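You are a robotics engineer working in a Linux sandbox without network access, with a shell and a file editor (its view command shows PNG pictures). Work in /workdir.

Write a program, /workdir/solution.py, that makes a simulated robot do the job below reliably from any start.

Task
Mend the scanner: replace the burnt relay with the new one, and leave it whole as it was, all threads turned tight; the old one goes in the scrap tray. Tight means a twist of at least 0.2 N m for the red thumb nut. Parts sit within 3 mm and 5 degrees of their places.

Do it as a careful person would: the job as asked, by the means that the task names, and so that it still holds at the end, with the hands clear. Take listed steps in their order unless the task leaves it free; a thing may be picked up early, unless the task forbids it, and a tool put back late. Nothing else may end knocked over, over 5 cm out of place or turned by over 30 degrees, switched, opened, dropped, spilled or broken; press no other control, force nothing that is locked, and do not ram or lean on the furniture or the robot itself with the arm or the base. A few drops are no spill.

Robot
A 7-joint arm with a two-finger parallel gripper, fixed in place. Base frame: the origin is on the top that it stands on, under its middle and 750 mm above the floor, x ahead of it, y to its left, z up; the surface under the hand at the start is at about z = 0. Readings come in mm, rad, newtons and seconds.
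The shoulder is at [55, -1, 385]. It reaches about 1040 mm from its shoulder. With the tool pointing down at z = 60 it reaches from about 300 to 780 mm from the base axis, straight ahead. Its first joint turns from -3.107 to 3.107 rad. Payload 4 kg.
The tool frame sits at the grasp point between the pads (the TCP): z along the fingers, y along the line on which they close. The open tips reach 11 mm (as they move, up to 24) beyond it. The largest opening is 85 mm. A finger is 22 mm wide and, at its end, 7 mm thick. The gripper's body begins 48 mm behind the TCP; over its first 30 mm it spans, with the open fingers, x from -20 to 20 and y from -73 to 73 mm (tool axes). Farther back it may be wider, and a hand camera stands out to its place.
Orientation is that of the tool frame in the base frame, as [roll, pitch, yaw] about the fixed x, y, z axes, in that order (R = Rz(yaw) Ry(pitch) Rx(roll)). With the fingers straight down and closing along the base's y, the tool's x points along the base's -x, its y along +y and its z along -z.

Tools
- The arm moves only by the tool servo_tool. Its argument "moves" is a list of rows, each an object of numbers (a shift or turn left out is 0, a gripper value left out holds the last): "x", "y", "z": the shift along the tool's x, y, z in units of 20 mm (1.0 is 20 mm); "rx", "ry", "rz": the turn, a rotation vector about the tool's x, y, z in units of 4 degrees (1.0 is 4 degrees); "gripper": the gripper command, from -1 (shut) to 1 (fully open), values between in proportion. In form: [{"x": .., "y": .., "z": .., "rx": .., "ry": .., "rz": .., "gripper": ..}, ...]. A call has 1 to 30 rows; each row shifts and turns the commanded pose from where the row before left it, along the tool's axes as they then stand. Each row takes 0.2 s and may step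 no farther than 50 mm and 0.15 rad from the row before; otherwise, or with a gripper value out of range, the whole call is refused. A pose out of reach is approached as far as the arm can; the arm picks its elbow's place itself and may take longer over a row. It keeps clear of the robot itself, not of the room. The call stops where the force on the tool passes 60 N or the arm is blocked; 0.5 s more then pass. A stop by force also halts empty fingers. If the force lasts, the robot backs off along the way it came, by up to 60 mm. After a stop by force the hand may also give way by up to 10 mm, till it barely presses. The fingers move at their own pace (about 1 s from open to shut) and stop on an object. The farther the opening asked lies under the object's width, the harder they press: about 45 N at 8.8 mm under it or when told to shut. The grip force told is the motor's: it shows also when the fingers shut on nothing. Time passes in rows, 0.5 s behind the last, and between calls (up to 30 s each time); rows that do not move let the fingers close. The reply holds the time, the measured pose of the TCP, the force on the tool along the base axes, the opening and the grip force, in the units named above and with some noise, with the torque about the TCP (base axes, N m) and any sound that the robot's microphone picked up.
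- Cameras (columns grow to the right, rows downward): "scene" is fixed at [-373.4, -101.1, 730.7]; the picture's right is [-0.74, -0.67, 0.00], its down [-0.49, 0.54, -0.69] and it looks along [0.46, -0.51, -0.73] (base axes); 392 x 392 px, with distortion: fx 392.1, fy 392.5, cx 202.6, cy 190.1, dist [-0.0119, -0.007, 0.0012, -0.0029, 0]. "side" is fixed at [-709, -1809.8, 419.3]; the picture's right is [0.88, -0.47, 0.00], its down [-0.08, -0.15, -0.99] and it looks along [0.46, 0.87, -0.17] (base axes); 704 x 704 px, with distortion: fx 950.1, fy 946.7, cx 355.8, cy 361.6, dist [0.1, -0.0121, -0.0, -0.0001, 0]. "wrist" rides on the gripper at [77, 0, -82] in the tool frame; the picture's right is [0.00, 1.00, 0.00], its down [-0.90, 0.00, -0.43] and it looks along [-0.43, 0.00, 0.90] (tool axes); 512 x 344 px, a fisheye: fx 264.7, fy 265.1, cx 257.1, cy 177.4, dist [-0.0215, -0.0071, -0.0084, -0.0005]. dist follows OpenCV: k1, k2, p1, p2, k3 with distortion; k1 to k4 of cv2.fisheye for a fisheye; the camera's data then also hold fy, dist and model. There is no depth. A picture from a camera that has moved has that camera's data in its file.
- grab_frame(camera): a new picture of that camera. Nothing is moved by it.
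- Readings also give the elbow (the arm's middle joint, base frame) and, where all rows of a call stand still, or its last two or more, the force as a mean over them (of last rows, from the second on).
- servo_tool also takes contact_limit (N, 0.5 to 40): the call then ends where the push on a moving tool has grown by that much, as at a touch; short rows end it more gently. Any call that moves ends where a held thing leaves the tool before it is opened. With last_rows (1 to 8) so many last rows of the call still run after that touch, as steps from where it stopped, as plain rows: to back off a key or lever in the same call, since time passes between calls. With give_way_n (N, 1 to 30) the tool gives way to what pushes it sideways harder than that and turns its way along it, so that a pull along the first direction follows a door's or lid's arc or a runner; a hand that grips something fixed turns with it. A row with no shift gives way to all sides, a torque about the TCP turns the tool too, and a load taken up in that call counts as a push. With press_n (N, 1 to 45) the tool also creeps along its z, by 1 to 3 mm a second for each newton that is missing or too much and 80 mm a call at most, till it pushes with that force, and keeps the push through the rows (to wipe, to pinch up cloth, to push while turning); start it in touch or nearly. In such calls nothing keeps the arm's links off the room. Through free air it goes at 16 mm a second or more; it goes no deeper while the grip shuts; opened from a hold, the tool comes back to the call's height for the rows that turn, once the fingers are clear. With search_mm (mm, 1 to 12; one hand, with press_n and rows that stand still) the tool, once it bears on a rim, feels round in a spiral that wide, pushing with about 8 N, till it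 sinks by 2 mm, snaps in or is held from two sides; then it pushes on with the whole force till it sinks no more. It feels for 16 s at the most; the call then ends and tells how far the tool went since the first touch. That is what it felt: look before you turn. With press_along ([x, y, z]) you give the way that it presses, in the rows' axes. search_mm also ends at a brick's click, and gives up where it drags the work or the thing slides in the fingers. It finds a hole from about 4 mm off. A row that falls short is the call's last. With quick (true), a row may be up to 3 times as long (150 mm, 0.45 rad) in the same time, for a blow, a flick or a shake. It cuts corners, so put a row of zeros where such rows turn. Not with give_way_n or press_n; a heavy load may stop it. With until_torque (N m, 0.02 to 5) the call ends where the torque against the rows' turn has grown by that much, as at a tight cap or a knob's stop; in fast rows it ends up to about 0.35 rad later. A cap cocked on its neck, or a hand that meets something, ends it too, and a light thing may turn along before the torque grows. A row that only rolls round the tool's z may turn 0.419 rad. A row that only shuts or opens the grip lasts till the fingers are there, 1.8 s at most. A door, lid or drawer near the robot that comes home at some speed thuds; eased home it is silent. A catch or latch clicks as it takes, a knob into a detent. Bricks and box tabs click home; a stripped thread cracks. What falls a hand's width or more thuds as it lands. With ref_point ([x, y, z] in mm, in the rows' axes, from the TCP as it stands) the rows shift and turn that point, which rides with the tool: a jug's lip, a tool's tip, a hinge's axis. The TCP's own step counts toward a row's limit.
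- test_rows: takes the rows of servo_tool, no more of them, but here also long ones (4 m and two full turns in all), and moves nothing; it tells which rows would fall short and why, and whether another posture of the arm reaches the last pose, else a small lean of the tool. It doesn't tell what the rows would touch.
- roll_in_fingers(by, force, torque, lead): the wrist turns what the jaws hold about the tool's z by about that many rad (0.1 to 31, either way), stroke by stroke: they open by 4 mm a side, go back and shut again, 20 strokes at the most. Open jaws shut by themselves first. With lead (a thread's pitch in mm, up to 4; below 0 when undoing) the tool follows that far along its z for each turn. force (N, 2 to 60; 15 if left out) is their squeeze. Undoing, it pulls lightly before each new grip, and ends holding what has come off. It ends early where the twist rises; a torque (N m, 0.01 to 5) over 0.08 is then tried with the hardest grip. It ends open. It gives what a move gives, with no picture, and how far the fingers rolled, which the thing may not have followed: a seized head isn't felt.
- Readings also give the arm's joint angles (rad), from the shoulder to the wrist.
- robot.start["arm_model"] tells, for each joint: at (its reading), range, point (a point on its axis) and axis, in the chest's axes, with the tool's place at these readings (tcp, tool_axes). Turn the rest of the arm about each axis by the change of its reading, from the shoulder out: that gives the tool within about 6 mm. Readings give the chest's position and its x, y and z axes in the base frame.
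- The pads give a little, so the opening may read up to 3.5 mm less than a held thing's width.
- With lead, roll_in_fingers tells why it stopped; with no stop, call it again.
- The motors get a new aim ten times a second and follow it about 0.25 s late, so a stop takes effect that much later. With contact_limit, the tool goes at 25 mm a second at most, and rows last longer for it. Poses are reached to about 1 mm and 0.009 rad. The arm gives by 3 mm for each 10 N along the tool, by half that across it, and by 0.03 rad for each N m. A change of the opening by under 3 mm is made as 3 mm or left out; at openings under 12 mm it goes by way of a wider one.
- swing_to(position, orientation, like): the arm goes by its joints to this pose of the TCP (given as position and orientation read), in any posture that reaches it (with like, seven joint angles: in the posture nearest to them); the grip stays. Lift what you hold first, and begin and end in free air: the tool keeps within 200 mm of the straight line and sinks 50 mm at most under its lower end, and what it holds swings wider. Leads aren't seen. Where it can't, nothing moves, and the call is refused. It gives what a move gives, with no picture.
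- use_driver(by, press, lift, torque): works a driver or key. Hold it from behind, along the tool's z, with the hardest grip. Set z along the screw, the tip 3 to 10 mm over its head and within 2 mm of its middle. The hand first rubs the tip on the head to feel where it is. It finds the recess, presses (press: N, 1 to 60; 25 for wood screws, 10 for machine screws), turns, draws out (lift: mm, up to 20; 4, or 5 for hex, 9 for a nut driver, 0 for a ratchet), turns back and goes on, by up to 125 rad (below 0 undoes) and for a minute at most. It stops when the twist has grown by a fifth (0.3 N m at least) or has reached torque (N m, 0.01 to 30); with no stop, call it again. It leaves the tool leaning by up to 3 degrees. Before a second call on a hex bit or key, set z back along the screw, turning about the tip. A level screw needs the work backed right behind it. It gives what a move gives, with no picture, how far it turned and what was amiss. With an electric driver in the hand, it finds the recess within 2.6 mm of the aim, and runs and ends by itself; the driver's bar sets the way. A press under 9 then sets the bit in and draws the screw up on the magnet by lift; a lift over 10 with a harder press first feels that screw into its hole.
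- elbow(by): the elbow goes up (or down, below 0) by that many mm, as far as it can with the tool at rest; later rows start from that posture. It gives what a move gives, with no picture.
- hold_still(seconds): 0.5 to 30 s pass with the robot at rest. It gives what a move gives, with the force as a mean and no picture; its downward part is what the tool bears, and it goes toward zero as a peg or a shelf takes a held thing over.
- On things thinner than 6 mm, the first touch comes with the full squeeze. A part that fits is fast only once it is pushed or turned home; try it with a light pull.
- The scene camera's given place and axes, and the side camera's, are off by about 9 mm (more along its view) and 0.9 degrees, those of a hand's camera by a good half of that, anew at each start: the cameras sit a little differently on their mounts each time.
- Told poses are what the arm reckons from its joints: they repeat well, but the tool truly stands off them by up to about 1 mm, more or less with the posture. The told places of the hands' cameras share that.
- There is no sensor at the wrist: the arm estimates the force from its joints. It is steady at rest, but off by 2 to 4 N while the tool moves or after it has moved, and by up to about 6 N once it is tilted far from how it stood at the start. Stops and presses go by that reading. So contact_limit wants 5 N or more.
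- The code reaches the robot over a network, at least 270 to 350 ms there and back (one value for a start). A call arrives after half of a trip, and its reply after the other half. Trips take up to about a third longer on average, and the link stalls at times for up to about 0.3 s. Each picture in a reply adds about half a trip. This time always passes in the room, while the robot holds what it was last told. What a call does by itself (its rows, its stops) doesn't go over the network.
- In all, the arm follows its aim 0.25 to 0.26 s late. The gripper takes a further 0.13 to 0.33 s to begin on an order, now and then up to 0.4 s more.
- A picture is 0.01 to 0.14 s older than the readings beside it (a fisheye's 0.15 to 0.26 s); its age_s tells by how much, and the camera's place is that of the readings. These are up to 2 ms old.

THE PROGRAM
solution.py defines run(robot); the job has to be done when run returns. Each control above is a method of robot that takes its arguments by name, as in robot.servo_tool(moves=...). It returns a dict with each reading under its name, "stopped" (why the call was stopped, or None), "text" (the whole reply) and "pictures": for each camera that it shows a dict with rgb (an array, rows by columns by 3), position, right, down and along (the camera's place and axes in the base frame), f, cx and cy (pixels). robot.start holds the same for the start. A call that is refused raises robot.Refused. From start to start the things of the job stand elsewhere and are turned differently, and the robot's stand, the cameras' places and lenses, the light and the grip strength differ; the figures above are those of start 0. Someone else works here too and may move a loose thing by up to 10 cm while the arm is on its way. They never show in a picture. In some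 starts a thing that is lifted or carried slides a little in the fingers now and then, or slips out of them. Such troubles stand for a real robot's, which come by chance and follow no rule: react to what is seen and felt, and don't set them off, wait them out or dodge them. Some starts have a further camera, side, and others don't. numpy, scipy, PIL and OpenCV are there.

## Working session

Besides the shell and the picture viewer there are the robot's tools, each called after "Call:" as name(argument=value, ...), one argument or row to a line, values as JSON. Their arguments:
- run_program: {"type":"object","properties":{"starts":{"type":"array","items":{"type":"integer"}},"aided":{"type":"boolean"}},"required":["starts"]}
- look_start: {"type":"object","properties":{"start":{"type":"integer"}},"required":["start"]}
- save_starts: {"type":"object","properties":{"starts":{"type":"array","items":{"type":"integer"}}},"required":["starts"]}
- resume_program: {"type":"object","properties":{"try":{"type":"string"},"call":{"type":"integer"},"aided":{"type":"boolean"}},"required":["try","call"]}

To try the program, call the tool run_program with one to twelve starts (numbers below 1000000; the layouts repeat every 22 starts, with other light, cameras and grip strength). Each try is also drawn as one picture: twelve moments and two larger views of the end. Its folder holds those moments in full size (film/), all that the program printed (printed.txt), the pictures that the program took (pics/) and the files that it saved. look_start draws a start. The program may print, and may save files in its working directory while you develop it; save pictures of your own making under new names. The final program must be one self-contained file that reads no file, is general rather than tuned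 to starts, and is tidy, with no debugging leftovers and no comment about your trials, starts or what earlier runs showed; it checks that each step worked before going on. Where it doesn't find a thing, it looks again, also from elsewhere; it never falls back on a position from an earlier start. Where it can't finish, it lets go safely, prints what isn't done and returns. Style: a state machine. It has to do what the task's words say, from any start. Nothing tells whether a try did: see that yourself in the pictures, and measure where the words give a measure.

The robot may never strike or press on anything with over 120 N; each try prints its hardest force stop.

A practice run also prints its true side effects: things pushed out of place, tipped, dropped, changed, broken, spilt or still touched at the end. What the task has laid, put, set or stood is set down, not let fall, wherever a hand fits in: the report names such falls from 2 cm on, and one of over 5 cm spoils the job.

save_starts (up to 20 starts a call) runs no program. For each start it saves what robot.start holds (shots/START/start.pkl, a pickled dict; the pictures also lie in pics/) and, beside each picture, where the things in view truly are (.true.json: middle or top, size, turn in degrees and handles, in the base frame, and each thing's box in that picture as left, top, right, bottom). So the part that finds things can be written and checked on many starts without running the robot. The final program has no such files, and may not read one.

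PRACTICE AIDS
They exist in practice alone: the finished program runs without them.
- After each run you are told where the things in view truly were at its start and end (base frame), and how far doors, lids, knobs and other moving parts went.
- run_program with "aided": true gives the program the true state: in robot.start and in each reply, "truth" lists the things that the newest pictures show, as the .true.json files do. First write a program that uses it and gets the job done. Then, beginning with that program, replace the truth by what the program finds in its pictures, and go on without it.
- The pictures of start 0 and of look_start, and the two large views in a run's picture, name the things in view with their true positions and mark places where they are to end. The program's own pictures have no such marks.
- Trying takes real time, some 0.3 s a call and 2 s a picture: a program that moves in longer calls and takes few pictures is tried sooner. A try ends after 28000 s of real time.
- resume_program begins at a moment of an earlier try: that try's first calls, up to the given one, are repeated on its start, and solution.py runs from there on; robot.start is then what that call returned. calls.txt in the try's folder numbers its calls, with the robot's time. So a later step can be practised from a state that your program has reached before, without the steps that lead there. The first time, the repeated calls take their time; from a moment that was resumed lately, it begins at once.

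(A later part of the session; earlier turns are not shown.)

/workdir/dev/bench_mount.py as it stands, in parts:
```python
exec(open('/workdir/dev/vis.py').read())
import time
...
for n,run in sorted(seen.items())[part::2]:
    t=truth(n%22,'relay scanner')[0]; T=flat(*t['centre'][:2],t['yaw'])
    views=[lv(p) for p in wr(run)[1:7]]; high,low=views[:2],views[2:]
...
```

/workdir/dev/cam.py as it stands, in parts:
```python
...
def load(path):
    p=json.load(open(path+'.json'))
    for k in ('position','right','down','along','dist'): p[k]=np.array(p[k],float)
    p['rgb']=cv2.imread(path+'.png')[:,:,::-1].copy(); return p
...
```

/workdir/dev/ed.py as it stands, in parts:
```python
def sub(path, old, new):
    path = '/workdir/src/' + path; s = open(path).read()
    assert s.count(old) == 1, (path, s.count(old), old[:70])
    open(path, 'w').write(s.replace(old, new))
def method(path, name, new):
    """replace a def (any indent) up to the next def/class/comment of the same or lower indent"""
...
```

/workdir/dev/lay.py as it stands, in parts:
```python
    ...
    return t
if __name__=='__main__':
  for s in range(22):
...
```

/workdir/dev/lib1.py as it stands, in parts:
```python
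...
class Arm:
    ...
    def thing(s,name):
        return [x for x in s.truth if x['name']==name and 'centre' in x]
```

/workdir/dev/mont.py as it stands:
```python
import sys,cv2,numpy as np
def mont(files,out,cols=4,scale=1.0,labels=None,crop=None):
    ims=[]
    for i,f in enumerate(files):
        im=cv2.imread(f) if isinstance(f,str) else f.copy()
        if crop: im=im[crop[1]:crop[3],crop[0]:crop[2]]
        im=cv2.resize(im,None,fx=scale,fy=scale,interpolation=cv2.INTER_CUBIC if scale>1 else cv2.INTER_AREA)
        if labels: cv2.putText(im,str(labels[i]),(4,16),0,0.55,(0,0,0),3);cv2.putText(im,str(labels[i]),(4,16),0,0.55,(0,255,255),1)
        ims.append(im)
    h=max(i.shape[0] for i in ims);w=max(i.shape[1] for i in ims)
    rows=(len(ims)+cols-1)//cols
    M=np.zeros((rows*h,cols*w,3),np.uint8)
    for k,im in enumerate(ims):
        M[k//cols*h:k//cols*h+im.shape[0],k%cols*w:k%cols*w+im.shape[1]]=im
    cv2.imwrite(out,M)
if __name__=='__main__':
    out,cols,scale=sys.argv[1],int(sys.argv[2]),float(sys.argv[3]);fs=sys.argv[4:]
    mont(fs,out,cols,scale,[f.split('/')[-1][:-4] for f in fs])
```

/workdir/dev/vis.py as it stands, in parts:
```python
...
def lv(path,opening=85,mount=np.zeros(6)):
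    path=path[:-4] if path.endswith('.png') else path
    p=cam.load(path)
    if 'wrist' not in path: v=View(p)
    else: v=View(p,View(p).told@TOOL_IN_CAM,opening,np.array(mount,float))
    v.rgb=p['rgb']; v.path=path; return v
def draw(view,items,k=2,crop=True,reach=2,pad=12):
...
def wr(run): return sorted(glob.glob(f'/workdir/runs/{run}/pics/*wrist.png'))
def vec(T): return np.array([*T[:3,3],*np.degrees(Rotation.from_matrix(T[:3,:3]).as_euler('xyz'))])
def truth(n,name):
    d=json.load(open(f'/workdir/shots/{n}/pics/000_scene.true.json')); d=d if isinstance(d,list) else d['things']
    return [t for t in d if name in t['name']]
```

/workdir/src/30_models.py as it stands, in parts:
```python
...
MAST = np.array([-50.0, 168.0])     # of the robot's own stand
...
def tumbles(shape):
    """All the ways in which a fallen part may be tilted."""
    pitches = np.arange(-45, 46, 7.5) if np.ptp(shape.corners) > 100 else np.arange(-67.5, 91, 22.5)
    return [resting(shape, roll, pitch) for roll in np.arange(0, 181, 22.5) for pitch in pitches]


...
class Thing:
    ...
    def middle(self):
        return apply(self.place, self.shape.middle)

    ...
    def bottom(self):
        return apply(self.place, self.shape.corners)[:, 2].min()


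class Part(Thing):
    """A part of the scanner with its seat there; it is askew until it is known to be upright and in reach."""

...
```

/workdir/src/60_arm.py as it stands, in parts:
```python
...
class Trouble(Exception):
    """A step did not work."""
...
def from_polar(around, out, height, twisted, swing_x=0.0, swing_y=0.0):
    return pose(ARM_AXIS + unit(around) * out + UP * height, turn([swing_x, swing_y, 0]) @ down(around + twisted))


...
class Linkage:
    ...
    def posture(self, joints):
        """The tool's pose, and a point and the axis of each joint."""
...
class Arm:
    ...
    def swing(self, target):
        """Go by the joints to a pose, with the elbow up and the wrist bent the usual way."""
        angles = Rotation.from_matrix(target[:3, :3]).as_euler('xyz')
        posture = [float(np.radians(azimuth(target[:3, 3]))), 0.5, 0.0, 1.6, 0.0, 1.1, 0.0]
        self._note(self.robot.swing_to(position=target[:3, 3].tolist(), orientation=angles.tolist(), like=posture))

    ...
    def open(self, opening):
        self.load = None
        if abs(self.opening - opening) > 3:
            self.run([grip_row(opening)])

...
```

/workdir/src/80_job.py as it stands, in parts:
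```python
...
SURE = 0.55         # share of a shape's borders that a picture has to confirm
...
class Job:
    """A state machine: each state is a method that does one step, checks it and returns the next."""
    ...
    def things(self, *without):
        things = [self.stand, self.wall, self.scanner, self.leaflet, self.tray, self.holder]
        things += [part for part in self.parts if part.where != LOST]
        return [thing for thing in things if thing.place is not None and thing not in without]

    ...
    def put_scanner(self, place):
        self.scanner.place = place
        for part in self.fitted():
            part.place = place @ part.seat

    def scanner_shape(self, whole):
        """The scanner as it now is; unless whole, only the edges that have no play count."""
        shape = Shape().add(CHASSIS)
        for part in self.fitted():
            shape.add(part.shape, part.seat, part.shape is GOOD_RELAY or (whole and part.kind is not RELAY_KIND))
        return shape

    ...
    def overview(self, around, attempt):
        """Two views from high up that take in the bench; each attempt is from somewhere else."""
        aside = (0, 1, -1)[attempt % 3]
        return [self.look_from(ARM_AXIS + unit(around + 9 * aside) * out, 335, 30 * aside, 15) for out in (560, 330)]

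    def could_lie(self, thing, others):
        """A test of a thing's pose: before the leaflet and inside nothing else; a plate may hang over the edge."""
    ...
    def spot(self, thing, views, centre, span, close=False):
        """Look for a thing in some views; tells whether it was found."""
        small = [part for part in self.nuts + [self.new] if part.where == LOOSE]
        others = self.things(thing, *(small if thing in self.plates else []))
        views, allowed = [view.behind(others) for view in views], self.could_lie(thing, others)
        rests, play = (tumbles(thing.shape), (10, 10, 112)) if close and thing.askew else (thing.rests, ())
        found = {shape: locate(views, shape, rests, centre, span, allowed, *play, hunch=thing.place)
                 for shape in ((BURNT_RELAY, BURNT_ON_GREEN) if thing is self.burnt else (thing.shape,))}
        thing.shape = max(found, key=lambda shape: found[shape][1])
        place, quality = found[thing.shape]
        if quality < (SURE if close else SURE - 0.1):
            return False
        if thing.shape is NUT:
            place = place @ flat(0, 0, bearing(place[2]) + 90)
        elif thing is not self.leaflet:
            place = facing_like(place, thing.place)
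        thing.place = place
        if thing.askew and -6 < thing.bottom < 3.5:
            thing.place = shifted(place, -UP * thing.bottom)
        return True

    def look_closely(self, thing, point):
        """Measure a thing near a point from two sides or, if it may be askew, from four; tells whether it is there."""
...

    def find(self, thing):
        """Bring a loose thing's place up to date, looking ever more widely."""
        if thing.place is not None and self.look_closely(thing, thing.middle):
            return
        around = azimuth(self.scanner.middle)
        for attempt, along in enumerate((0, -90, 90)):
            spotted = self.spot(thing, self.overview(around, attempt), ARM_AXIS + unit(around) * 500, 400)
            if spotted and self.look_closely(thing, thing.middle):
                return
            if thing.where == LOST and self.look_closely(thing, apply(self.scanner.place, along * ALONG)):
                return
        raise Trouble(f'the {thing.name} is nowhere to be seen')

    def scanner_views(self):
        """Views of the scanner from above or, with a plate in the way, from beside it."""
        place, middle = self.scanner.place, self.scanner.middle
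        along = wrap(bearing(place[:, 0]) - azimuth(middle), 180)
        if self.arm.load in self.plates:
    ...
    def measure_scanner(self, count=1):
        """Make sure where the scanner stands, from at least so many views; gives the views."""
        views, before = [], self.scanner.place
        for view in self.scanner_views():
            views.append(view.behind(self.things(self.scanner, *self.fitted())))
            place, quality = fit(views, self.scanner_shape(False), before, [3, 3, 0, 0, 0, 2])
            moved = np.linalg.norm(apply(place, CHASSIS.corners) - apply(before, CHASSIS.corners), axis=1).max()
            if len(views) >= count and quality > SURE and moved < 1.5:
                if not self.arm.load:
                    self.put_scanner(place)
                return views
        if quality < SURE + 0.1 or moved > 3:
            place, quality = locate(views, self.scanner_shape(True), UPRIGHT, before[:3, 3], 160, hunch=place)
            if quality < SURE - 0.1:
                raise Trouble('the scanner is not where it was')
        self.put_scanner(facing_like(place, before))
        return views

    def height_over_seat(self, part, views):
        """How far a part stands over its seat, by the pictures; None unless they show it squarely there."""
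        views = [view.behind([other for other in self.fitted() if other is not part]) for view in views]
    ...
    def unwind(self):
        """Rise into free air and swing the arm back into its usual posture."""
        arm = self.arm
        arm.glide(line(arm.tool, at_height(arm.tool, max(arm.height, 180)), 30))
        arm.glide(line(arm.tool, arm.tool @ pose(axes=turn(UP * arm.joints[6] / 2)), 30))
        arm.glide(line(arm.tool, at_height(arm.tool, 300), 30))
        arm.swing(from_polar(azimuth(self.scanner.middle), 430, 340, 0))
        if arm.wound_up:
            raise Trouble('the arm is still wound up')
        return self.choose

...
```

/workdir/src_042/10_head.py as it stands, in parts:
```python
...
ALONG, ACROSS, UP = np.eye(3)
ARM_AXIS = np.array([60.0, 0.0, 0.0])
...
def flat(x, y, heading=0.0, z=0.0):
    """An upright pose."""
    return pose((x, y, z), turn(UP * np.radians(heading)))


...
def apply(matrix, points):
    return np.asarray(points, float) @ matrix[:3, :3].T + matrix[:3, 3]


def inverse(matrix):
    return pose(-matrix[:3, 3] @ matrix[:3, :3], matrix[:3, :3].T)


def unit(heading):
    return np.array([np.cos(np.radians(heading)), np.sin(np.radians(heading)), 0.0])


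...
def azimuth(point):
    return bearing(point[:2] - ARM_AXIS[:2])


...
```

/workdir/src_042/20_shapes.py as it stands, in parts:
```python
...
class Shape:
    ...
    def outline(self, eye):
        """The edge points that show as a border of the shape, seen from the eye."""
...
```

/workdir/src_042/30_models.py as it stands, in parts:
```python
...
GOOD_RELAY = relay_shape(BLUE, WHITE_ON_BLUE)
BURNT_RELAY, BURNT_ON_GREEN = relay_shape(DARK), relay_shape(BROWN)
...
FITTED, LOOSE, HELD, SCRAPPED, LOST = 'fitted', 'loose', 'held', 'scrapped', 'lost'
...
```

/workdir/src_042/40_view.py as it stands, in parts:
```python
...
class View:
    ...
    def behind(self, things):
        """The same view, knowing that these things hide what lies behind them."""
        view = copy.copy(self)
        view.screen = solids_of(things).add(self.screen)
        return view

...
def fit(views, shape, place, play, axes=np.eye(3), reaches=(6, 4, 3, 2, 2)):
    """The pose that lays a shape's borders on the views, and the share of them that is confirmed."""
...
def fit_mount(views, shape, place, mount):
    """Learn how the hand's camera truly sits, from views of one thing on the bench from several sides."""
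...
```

```bash
cd /workdir && cat > /tmp/r2.py <<'E'
exec(open('/workdir/dev/vis.py').read())
class R:
    start=pickle.load(open('/workdir/shots/223/start.pkl','rb'))
job=Job(R); shape=job.scanner_shape(True)
run='042_start223'
t=truth(223,'relay scanner')[0]; T=flat(*t['centre'][:2],t['yaw'])
views=[lv(p) for p in wr(run)[1:7]]; m=np.zeros(6)
for _ in range(2): m,T,q=fit_mount(views,shape,T,m)
print(m,vec(T),q)
job.arm.mount=m; job.put_scanner(T); job.spot(job.leaflet,views[:2],job.scanner.middle,450); print(vec(job.leaflet.place))
for p in job.plates+job.nuts: p.where=LOST
b=min(job.relays,key=lambda r:np.linalg.norm(r.middle[:2]-[357,-138])); job.burnt=b
for r in job.relays: r.shape=BURNT_RELAY if r is b else GOOD_RELAY
print([r.middle for r in job.relays])
b.where=LOST; b.askew=True
def V(ns,op=42): return [lv(f'/workdir/runs/{run}/pics/{n}_wrist.png',op,m) for n in ns]
pickle.dump((m,T),open('/tmp/223.pkl','wb'))
_l=locate
def locate(views,shape,*a,**k):
    r=_l(views,shape,*a,**k); print('  locate',shape is BURNT_RELAY,r[1],None if r[0] is None else (vec(r[0]),apply(r[0],shape.middle))); return r
if __name__=='__main__':
    ims=[]
    for ns in ((278,280,284,287),(290,292,295,298),(305,308,311,314)):
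        vs=V(ns); ok=job.spot(b,vs,b.middle,130,close=True); print(ns,ok,vec(b.place),b.middle); b.where=LOOSE
        others=job.things(b); print([ (S is BURNT_RELAY, round(fit([v.behind(others) for v in vs],S,b.place,[1,1,1,2,2,2])[1],2)) for S in (BURNT_RELAY,BURNT_ON_GREEN)])
        ims+= [cv2.resize(draw(v.behind(others),[(b.shape,b.place)],k=5,pad=22),(400,400)) for v in vs]
    cv2.imwrite('/tmp/o.png',np.vstack([np.hstack(ims[i:i+4]) for i in (0,4)]))
E
time python3 /tmp/r2.py
```

```text
[ 1.9   0.58  3.23 -0.29  0.14  0.26] [ 338.64 -141.81    0.      0.      0.      8.94] 0.8619327536068181
[438.94  30.86   0.     0.     0.    -0.62]
[array([ 285.3 , -150.21,   42.5 ]), array([ 320.86, -144.61,   42.5 ]), array([ 356.42, -139.02,   42.5 ]), array([ 391.99, -133.42,   42.5 ])]
  locate True 0.46436480482897485 (array([ 421.75, -267.41,    2.83,  -36.6 ,   34.05,   89.53]), array([ 410.5 , -258.77,   15.47]))
  locate False 0.579655582382849 (array([ 328.27, -143.36,   55.93,  178.64,   50.71, -173.81]), array([ 342.83, -141.32,   43.9 ]))
(278, 280, 284, 287) True [ 328.27 -143.36   55.93 -178.64  -50.71    6.19] [ 342.83 -141.32   43.9 ]
[(True, np.float64(0.3)), (False, np.float64(0.56))]
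  locate True 0.46499279289195194 (array([ 388.84, -266.33,    4.23,  -21.87,  -35.9 ,  -91.64]), array([ 396.21, -256.2 ,   18.51]))
  locate False 0.5633322372662138 (array([ 328.86, -143.89,   57.03, -177.96,  -47.81,    7.26]), array([ 342.73, -141.44,   44.28]))
(290, 292, 295, 298) True [ 328.86 -143.89   57.03 -177.96  -47.81    7.26] [ 342.73 -141.44   44.28]
[(True, np.float64(0.3)), (False, np.float64(0.56))]
  locate True 0.4499384044537492 (array([ 388.27, -265.77,    4.99,  -24.2 ,  -35.8 ,  -91.66]), array([ 396.35, -255.87,   19.04]))
  locate False 0.5366429929163379 (array([ 356.85, -139.18,   32.02,    0.16,  -49.06,    8.77]), array([ 342.67, -141.42,   44.47]))
(305, 308, 311, 314) False [ 328.86 -143.89   57.03 -177.96  -47.81    7.26] [ 342.73 -141.44   44.28]
[(True, np.float64(0.29)), (False, np.float64(0.56))]
real	2m3.447s
user	2m3.933s
sys	0m1.841s
```

View /tmp/o.png

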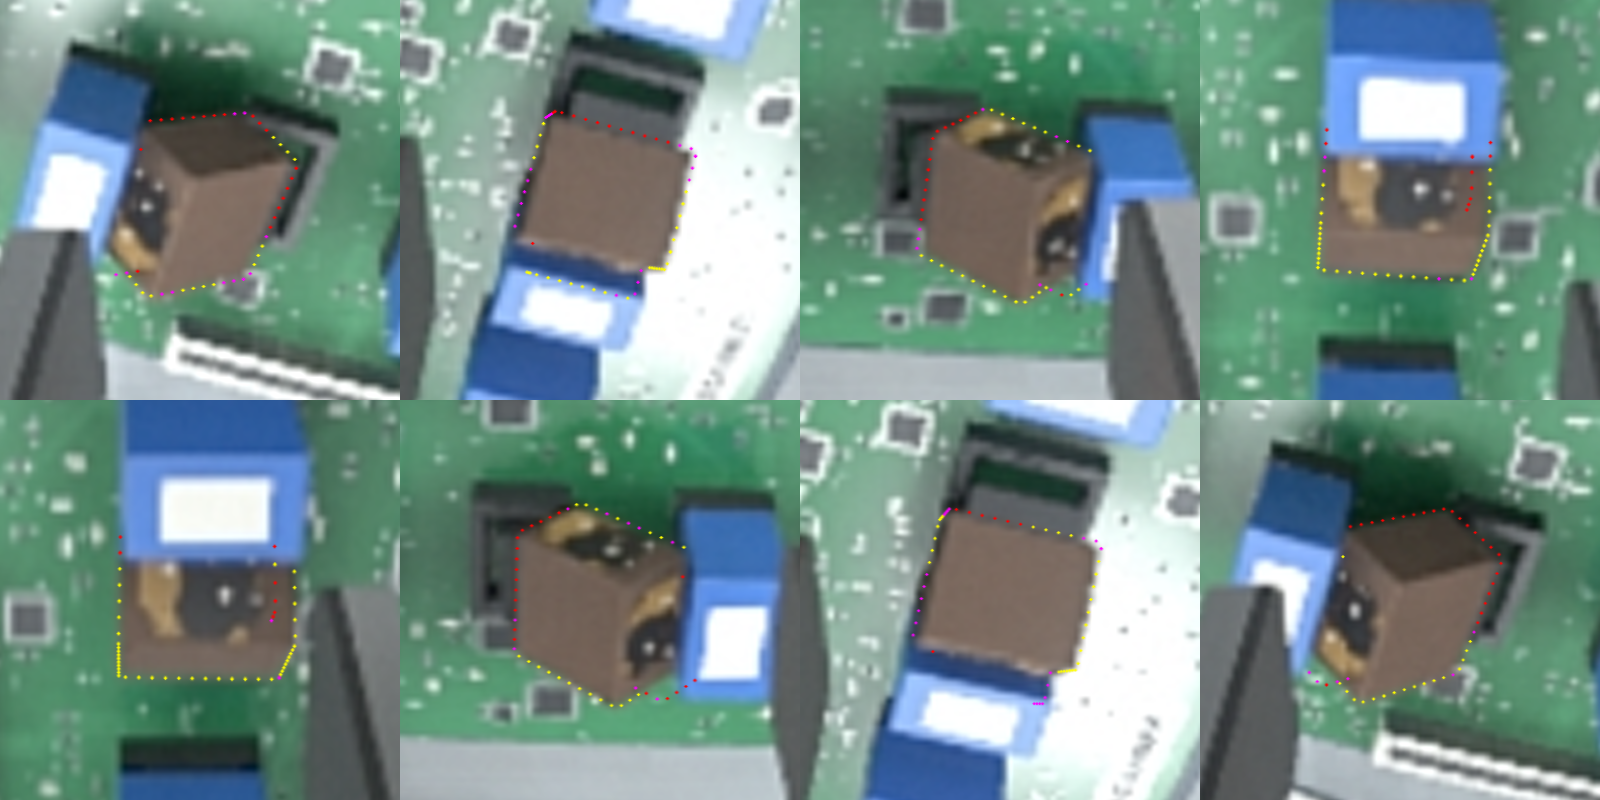

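```bash
cd /workdir && sed -n 1,30p src/20_shapes.py | grep -n "BROWN\|GREEN\|DARK\|tone" ; cat > /tmp/r3.py <<'E'
__name__='x'
exec(open('/tmp/r2.py').read())
k=int(sys.argv[1])
true=np.array([342.7,-141.4,44])
sets=[((278,280,284,287),true),((290,292,295,298),true),((321,323,326,329),[356,-259,15]),((336,338,341,344),[457,-265,15]),((394,396,399,402),[266,-283,15])]
for ns,c in sets[k::2]:
    others=job.things(b); al=job.could_lie(b,others); vs=[v.behind(others) for v in V(ns)]
    allowed=lambda p: al(p) and np.linalg.norm(apply(p,BURNT_RELAY.middle)-true)>14
    print(ns); locate(vs,BURNT_ON_GREEN,tumbles(BURNT_ON_GREEN),np.array(c,float),130,allowed,10,10,112)
E
(python3 /tmp/r3.py 0 > /tmp/o0 & python3 /tmp/r3.py 1 > /tmp/o1; wait); tail -n +4 /tmp/o0 /tmp/o1; sed -n 1,60p dev/bench_lost.py
```

```text
3:# A tone is a mix of red, green and blue that is higher inside a shape than around it.
5:GREEN = np.array([-0.8, 1.3, -0.5])
8:BROWN = np.array([0.8, -1.0, -0.1])
13:DARK = -LIGHT
30:        self.edges = np.zeros((0, 6, 3))    # point, tangent, outward, two face normals, tone
==> /tmp/o0 <==
(278, 280, 284, 287)
  locate False 0.4366701675199279 (array([ 388.  , -265.88,    4.47,  -24.33,  -34.86,  -91.56]), array([ 396.1 , -256.2 ,   18.67]))
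(321, 323, 326, 329)
  locate False 0.42235771015550067 (array([ 387.86, -260.95,    1.11,  -27.04,   -9.4 ,  -90.89]), array([ 396.54, -258.32,   17.81]))
(394, 396, 399, 402)
  locate False 0.46803309334773396 (array([ 194.98, -238.69,    8.43,   94.19,   82.79,  -26.24]), array([ 185.37, -255.08,    8.26]))

==> /tmp/o1 <==
(290, 292, 295, 298)
  locate False 0.4446634088684421 (array([ 388.31, -266.33,    4.25,  -24.15,  -35.91,  -91.43]), array([ 396.33, -256.35,   18.29]))
(336, 338, 341, 344)
  locate False 0.34641444021363976 (array([ 580.38, -241.58,   31.34, -175.25,   12.  ,  -29.97]), array([ 577.75, -238.25,   12.82]))
exec(open('/workdir/dev/offline.py').read())
import sys
half=int(sys.argv[1]); only=sys.argv[2] if len(sys.argv)>2 else ''
cases=[]
for r in sorted(glob.glob('/workdir/runs/0[23][0-9]_start*/log.txt')):
    run=r.split('/')[-2]
    if run[:3]<'028' or run[:3]=='033': continue
    T=open(r).read().split('\n'); idx=-1; prev=''
    for i,l in enumerate(T):
        if l.startswith('=='):
            idx+=1
            if l.startswith('== search') and l!=prev and only in l:
                ps=[];pts=[]
                for m in T[i+1:i+40]:
                    if m.startswith('    pic'): ps.append((int(m.split()[1]),float(m.split('op')[-1])))
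                    if 'locate' in m: cases.append((run,idx,l[10:],ps,m)); break
            prev=l
for c,(run,idx,name,ps,was) in enumerate(cases):
    if c%2!=half or len(ps)!=4: continue
    job=offline(run,idx); part=next(p for p in job.parts if p.name==name); part.where=LOST; part.askew=True
    f=wr(run); off=0 if os.path.basename(f[0]).startswith('000') else -1
    V=[lv(f[n+off],op,job.arm.mount) for n,op in ps]
    centre=np.mean([(v.told@TOOL_IN_CAM)[:3,3] for v in V],0); part.place=None
    qs=[]; l0=locate
    def locate(*a,**k):
        r=l0(*a,**k); qs.append(round(r[1],2)); return r
    t0=time.time(); ok=job.spot(part,V,centre,130,True); locate=l0
    print(run,name,ok,qs,np.round(vec(part.place)) if ok else '','| was',re.sub(r'\s+',' ',was[was.index(' q'):]),f'{time.time()-t0:.0f}s',flush=True)
```

```bash
cd /workdir && grep -l swing_to runs/0[3-4]*/calls.txt | tr '\n' ' '; echo; for f in $(grep -l "== unwind" runs/0[34]*/log.txt); do echo $f; grep -B7 -A6 "== unwind" $f | cut -c1-200 | head -16; done | head -70
```

```text
runs/030_start102/calls.txt runs/030_start124/calls.txt runs/031_start104/calls.txt runs/031_start106/calls.txt runs/031_start109/calls.txt runs/031_start122/calls.txt runs/032_start4/calls.txt runs/032_start5/calls.txt runs/032_start8/calls.txt runs/033_start14/calls.txt runs/034_start12/calls.txt runs/034_start16/calls.txt runs/034_start2/calls.txt runs/034_start21/calls.txt runs/034_start6/calls.txt runs/034_start7/calls.txt runs/034_start9/calls.txt runs/035_start7/calls.txt runs/036_start16/calls.txt runs/037_start7/calls.txt runs/038_start16/calls.txt runs/039_start201/calls.txt runs/039_start204/calls.txt runs/039_start205/calls.txt runs/039_start208/calls.txt runs/040_start208/calls.txt runs/041_start210/calls.txt runs/041_start212/calls.txt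 runs/041_start214/calls.txt runs/041_start216/calls.txt runs/041_start217/calls.txt runs/041_start218/calls.txt runs/041_start219/calls.txt runs/042_start220/calls.txt runs/042_start222/calls.txt runs/042_start223/calls.txt runs/042_start225/calls.txt runs/042_start227/calls.txt runs/042_start240/calls.txt runs/042_start241/calls.txt runs/047_start221/calls.txt runs/047_start441/calls.txt 
runs/030_start102/log.txt
    pic 39 measure_in_hand<set_down<leave_on_bench op22.1
    fit BAR measure_in_hand<set_down<leave_on_bench q0.98 d[-0.13 -0.22 -0.    0.    0.47 -0.12] at [311.57 123.57  44.1   -0.05   0.47 164.01]
    in hand hold-down bar ok=True q0.98 d[ 0.13 -0.22 -0.  ] [-0.    0.47  0.12] now [ 0.14 -0.35 26.2 ] at [311.57 123.57  44.1   -0.05   0.47 164.01]
  675 feel<lower<set_down [312.1 124.6  33.8] tw-43 ln0.1 F[-0.3, -0.7, 0.4] Tz0.15 op0.0 g41.4 q3=0.02 q6=-0.13 eg313 stopped in row 9: the held thing left the tool; the commanded pose is now the mea
!! park: the hold-down bar slipped out of the fingers
  677 open<back_off [312.  124.7  34.1] tw-43 ln0.1 F[-0.2, -0.6, 0.4] Tz0.15 op36.1 g0.0 q3=0.02 q6=-0.13 eg313 
  679 feel<draw_up<back_off [311.7 124.7  54.6] tw-43 ln0.2 F[0.2, -0.3, -0.5] Tz-0.08 op36.1 g0.0 q3=0.01 q6=-0.07 eg311 
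== unwind hold-down bar
  681 unwind [312.2 125.  180.1] tw-43 ln0.2 F[1.0, -1.2, 0.1] Tz-0.19 op36.1 g0.1 q3=-0.05 q6=0.41 eg376 
  684 unwind [312.5 124.8 179.2] tw-20 ln0.2 F[-0.9, -0.7, 0.4] Tz0.07 op36.1 g0.0 q3=-0.17 q6=0.42 eg375 
  686 unwind [312.6 124.9 300.9] tw-20 ln0.3 F[-0.4, -1.2, -0.9] Tz-0.06 op36.1 g0.0 q3=-0.23 q6=0.90 eg342 
  688 swing<unwind [345.7 321.9 339.7] tw0 ln0.2 F[0.1, -0.7, 0.6] Tz-0.04 op36.1 g0.0 q3=-0.12 q6=1.15 eg318 
== search hold-down bar
  695 look_from<look_closely<find [292.9 171.9 169.6] tw135 ln0.2 F[-0.9, -0.2, 0.0] Tz0.03 op36.1 g0.1 q3=-0.26 q6=0.41 eg367 
runs/030_start124/log.txt
  634 set_down<leave_on_bench<park [304.1 120.1  72.4] tw-42 ln0.1 F[-0.3, 1.0, -0.1] Tz0.0 op22.1 g47.9 q3=0.00 q6=-0.04 eg309 
    pic 36 measure_in_hand<set_down<leave_on_bench op22.1
    fit DRIVER measure_in_hand<set_down<leave_on_bench q0.80 d[-0.29  0.24  0.   -0.1  -0.02 -0.2 ] at [304.19 120.4   44.1   -0.1   -0.07 -15.84]
    in hand driver board ok=True q0.80 d[-0.29 -0.24 -0.  ] [-0.1   0.02  0.2 ] now [-0.05 -0.27 28.3 ] at [304.19 120.4   44.1   -0.1   -0.07 -15.84]
  638 feel<lower<set_down [304.5 119.7  28.6] tw-42 ln0.1 F[-0.7, 1.3, 0.5] Tz-0.03 op22.1 g47.6 q3=0.01 q6=-0.18 eg318 stopped in row 11: TOUCH row's line, as far along as the tool got
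  640 open<let_go<leave_on_bench [304.9 118.8  28.8] tw-42 ln0.1 F[-1.7, 1.2, -0.8] Tz-0.05 op36.8 g0.1 q3=0.01 q6=-0.18 eg318 
  642 leave_on_bench<park [304.  119.1  73.8] tw-42 ln0.1 F[-0.9, -0.5, -0.5] Tz-0.13 op36.8 g0.1 q3=0.00 q6=-0.04 eg309 
== unwind driver board
  644 unwind [304.1 118.3 179.9] tw-42 ln0.3 F[-1.7, 1.6, -1.3] Tz-0.01 op36.8 g0.1 q3=-0.01 q6=0.40 eg371 
  646 unwind [304.  118.4 179.2] tw-21 ln0.4 F[0.1, 0.8, -0.2] Tz-0.07 op36.8 g0.0 q3=-0.12 q6=0.40 eg377 
  649 unwind [303.7 119.3 301. ] tw-21 ln0.3 F[-1.4, 1.1, 0.5] Tz-0.14 op36.8 g0.0 q3=-0.17 q6=0.90 eg336 
  651 swing<unwind [345.9 321.5 340.2] tw0 ln0.3 F[-1.0, 1.4, 0.5] Tz-0.09 op36.8 g0.1 q3=-0.11 q6=1.15 eg317 
== lift_off hold-down bar
  654 look_from<scanner_views<measure_scanner [329.6 304.  170. ] tw-2 ln0.1 F[0.1, 1.4, 1.6] Tz0.04 op36.8 g0.0 q3=-0.09 q6=0.60 eg316 
runs/031_start104/log.txt
  133 raise_elbow<set_down<leave_on_bench [285.1 540.2  72. ] tw67 ln44.8 F[-1.6, -2.8, -1.2] Tz0.44 op27.9 g53.7 q3=0.76 q6=-1.60 eg111 out of reach, approached as far as the arm can: row 1
    pic 13 measure_in_hand<set_down<leave_on_bench op27.9
    fit GOOD_RELAY measure_in_hand<set_down<leave_on_bench q0.88 d[ 1.11 -0.07  1.1   0.01 -0.17  0.01] at [297.61 527.25  45.63  -0.17  -0.28 -45.37]
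    in hand new relay ok=True q0.94 d[-2.77 -0.11  1.51] [ 0.01 -2.16 -0.02] now [ 4.61 -0.24 32.91] at [298.94 525.86  45.41  -0.2   -2.27 -45.37]
  143 feel<lower<set_down [283.1 541.8  28.3] tw67 ln42.8 F[-1.4, -2.4, 1.2] Tz0.33 op27.9 g53.8 q3=1.02 q6=-1.58 eg98 stopped in row 11: TOUCH row's line, as far along as the tool got
  144 open<let_go<leave_on_bench [283.1 541.8  28.2] tw67 ln42.8 F[-1.5, -2.3, 0.5] Tz0.33 op42.8 g0.1 q3=1.02 q6=-1.58 eg98 
  146 leave_on_bench<lay_down [282.6 541.8  73.7] tw67 ln42.6 F[-3.0, -3.0, 0.4] Tz0.41 op42.8 g0.0 q3=1.10 q6=-1.61 eg85 
== unwind new relay
  147 unwind [282.6 541.4 179.9] tw67 ln42.4 F[-1.7, -1.9, 0.1] Tz0.27 op42.8 g0.0 q3=1.16 q6=-1.70 eg131 
  150 unwind [283.5 541.3 179.3] tw121 ln42.7 F[-2.6, -2.1, -0.3] Tz0.39 op42.8 g0.0 q3=1.12 q6=-1.69 eg133 
  152 unwind [283.  540.7 300.8] tw121 ln42.7 F[-3.1, -2.0, -1.0] Tz0.29 op42.8 g0.1 q3=1.17 q6=-1.89 eg197 
  166 swing<unwind [166.8 416.5 340.3] tw0 ln0.4 F[-0.2, -0.7, -0.2] Tz-0.05 op42.8 g0.0 q3=-0.05 q6=1.14 eg288 
== set_right new relay
  172 look_from<look_closely<find [238.6 505.6 119.5] tw135 ln0.5 F[-1.1, 0.0, 0.0] Tz0.18 op42.8 g0.0 q3=-0.41 q6=0.82 eg328 
runs/031_start106/log.txt
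  280 set_down<leave_on_bench<lay_down [556.  262.4  73.2] tw2 ln50.9 F[-2.0, -1.0, -0.3] Tz0.04 op27.9 g44.8 q3=0.24 q6=-1.08 eg246 
    pic 26 measure_in_hand<set_down<leave_on_bench op27.9
    fit GOOD_RELAY measure_in_hand<set_down<leave_on_bench q0.93 d[ 0.26 -0.05  0.32  0.01  0.46 -0.  ] at [572.4  271.74  45.95  -0.01   0.42  30.14]
    in hand new relay ok=True q0.93 d[0.41 0.04 0.  ] [ 0.   -0.46  0.01] now [-9.26  0.19 31.82] at [572.4  271.74  45.95  -0.01   0.42  30.14]
  283 feel<lower<set_down [555.1 263.1  27.6] tw2 ln51.1 F[-1.8, -1.3, 2.0] Tz0.28 op27.9 g44.6 q3=0.22 q6=-1.16 eg235 stopped in row 12: TOUCH row's line, as far along as the tool got
  285 open<let_go<leave_on_bench [555.1 263.1  27.5] tw2 ln51.1 F[-1.6, -1.3, 1.5] Tz0.3 op42.9 g0.1 q3=0.22 q6=-1.16 eg235 
  286 leave_on_bench<lay_down [554.9 262.2  72.9] tw2 ln51.1 F[-0.8, -0.3, -0.1] Tz0.06 op42.9 g0.1 q3=0.22 q6=-1.09 eg246 
== unwind new relay
  288 unwind [555.2 262.2 179.5] tw2 ln51.1 F[-1.3, -0.4, 0.8] Tz0.15 op42.9 g0.1 q3=0.25 q6=-0.83 eg276 
  289 unwind [555.  261.9 179.4] tw9 ln51.1 F[-0.5, -0.4, -0.1] Tz0.12 op42.9 g0.1 q3=0.29 q6=-0.84 eg275 
  291 unwind [555.  261.6 300.4] tw9 ln51.1 F[-2.3, -1.5, 0.5] Tz0.07 op42.9 g0.1 q3=0.23 q6=-0.42 eg333 
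  297 swing<unwind [358.  310.5 340.2] tw-0 ln0.2 F[1.2, -0.7, -0.7] Tz-0.14 op42.9 g0.1 q3=-0.11 q6=1.14 eg316 
== set_right new relay
  304 look_from<look_closely<find [553.4 216.4 120.1] tw-135 ln0.2 F[-0.5, 0.3, 0.4] Tz0.12 op42.9 g0.1 q3=0.42 q6=0.83 eg299 
--
  686 set_down<leave_on_bench<park [315.6 103.8  70.4] tw-22 ln0.4 F[-0.2, -1.0, -0.1] Tz0.13 op22.0 g45.0 q3=0.01 q6=-0.02 eg315 
runs/031_start109/log.txt
    pic 39 measure_in_hand<set_down<leave_on_bench op22.0
    fit BAR measure_in_hand<set_down<leave_on_bench q0.95 d[-0.41 -0.24 -0.   -0.01  0.72 -0.04] at [270.99 191.49  44.2   -0.06   0.89  15.28]
    in hand hold-down bar ok=True q0.95 d[-0.41  0.24  0.  ] [-0.01 -0.72  0.04] now [-0.6   0.25 26.  ] at [270.99 191.49  44.2   -0.06   0.89  15.28]
  636 feel<lower<set_down [272.2 192.6  29.8] tw-28 ln0.5 F[-0.9, -0.3, 3.2] Tz0.05 op22.0 g41.7 q3=0.07 q6=-0.15 eg155 stopped in row 11: TOUCH row's line, as far along as the tool got
  638 feel<lower<set_down [272.  192.8  29.8] tw-28 ln0.7 F[-1.5, 1.3, 5.6] Tz-0.01 op22.0 g42.0 q3=0.08 q6=-0.16 eg153 stopped in row 2: TOUCH row's line, as far along as the tool got
  639 open<let_go<leave_on_bench [272.2 192.6  29.7] tw-28 ln0.7 F[0.5, 1.8, 1.2] Tz0.12 op36.8 g0.0 q3=0.08 q6=-0.16 eg154 
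  640 leave_on_bench<park [271.9 192.1  74.8] tw-28 ln0.7 F[0.5, 0.0, -0.5] Tz0.02 op36.8 g0.0 q3=0.01 q6=-0.01 eg197 
```

```bash
cd /workdir && python3 - <<'E'
exec(open('dev/ed.py').read())
sub('80_job.py', "arm.swing(from_polar(azimuth(self.scanner.middle), 430, 340, 0))", "arm.swing(from_polar(min(azimuth(self.scanner.middle), azimuth(MAST) - 60), 430, 340, 0))")
sub('80_job.py', '"""Rise into free air and swing the arm back into its usual posture."""', '"""Rise into free air and swing the arm back into its usual posture, well away from the mast."""')
sub('30_models.py', '''        return apply(self.place, self.shape.corners)[:, 2].min()
''', '''        return apply(self.place, self.shape.corners)[:, 2].min()

    def lies_under(self, point):
        return (np.abs(apply(inverse(self.place), point)[:2]) < self.shape.corners[:, :2].max(0)).all()
''')
sub('80_job.py', '''        if quality < (SURE if close else SURE - 0.1):
            return False
''', '''        if quality < SURE - 0.1:
            return False
        # The dark sockets swallow a part of the burnt relay's outline.
        faint = thing.shape is BURNT_ON_GREEN and self.scanner.lies_under(apply(place, thing.shape.middle))
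        if close and quality < SURE and not faint:
            return False
''')
method('80_job.py', 'find', '''
    def find(self, thing):
        """Bring a loose thing's place up to date, looking ever more widely."""
        last_seen, around = thing.place, azimuth(self.scanner.middle)
        if last_seen is not None and self.look_closely(thing, thing.middle):
            return
        for attempt, along in enumerate((0, -90, 90)):
            spotted = self.spot(thing, self.overview(around, attempt), ARM_AXIS + unit(around) * 500, 400)
            if spotted and self.look_closely(thing, thing.middle):
                return
            thing.place = last_seen
            if thing.where == LOST and self.look_closely(thing, apply(self.scanner.place, along * ALONG)):
                return
        if thing in self.parts:
            thing.where = LOST
        raise Trouble(f'the {thing.name} is nowhere to be seen')
''')
E
grep -n "LOST" src/*.py | cut -c1-170; ./build.sh; awk 'length>120' src/*.py
```

```text
src/30_models.py:132:FITTED, LOOSE, HELD, SCRAPPED, LOST = 'fitted', 'loose', 'held', 'scrapped', 'lost'
src/60_arm.py:194:                part.where = LOST
src/80_job.py:45:        things += [part for part in self.parts if part.where != LOST]
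src/80_job.py:145:        height = 170 if thing.where == LOST else thing.top + 90
src/80_job.py:164:            if thing.where == LOST and self.look_closely(thing, apply(self.scanner.place, along * ALONG)):
src/80_job.py:167:            thing.where = LOST
src/80_job.py:268:            self.let_go(LOST)
src/80_job.py:454:        for self.part in sorted(self.parts, key=lambda part: part.where != LOST):
src/80_job.py:455:            if self.part.where == LOST:
src/80_job.py:654:            part.where = LOST
src/80_job.py:678:            nut.where = LOST
2090 solution.py
```

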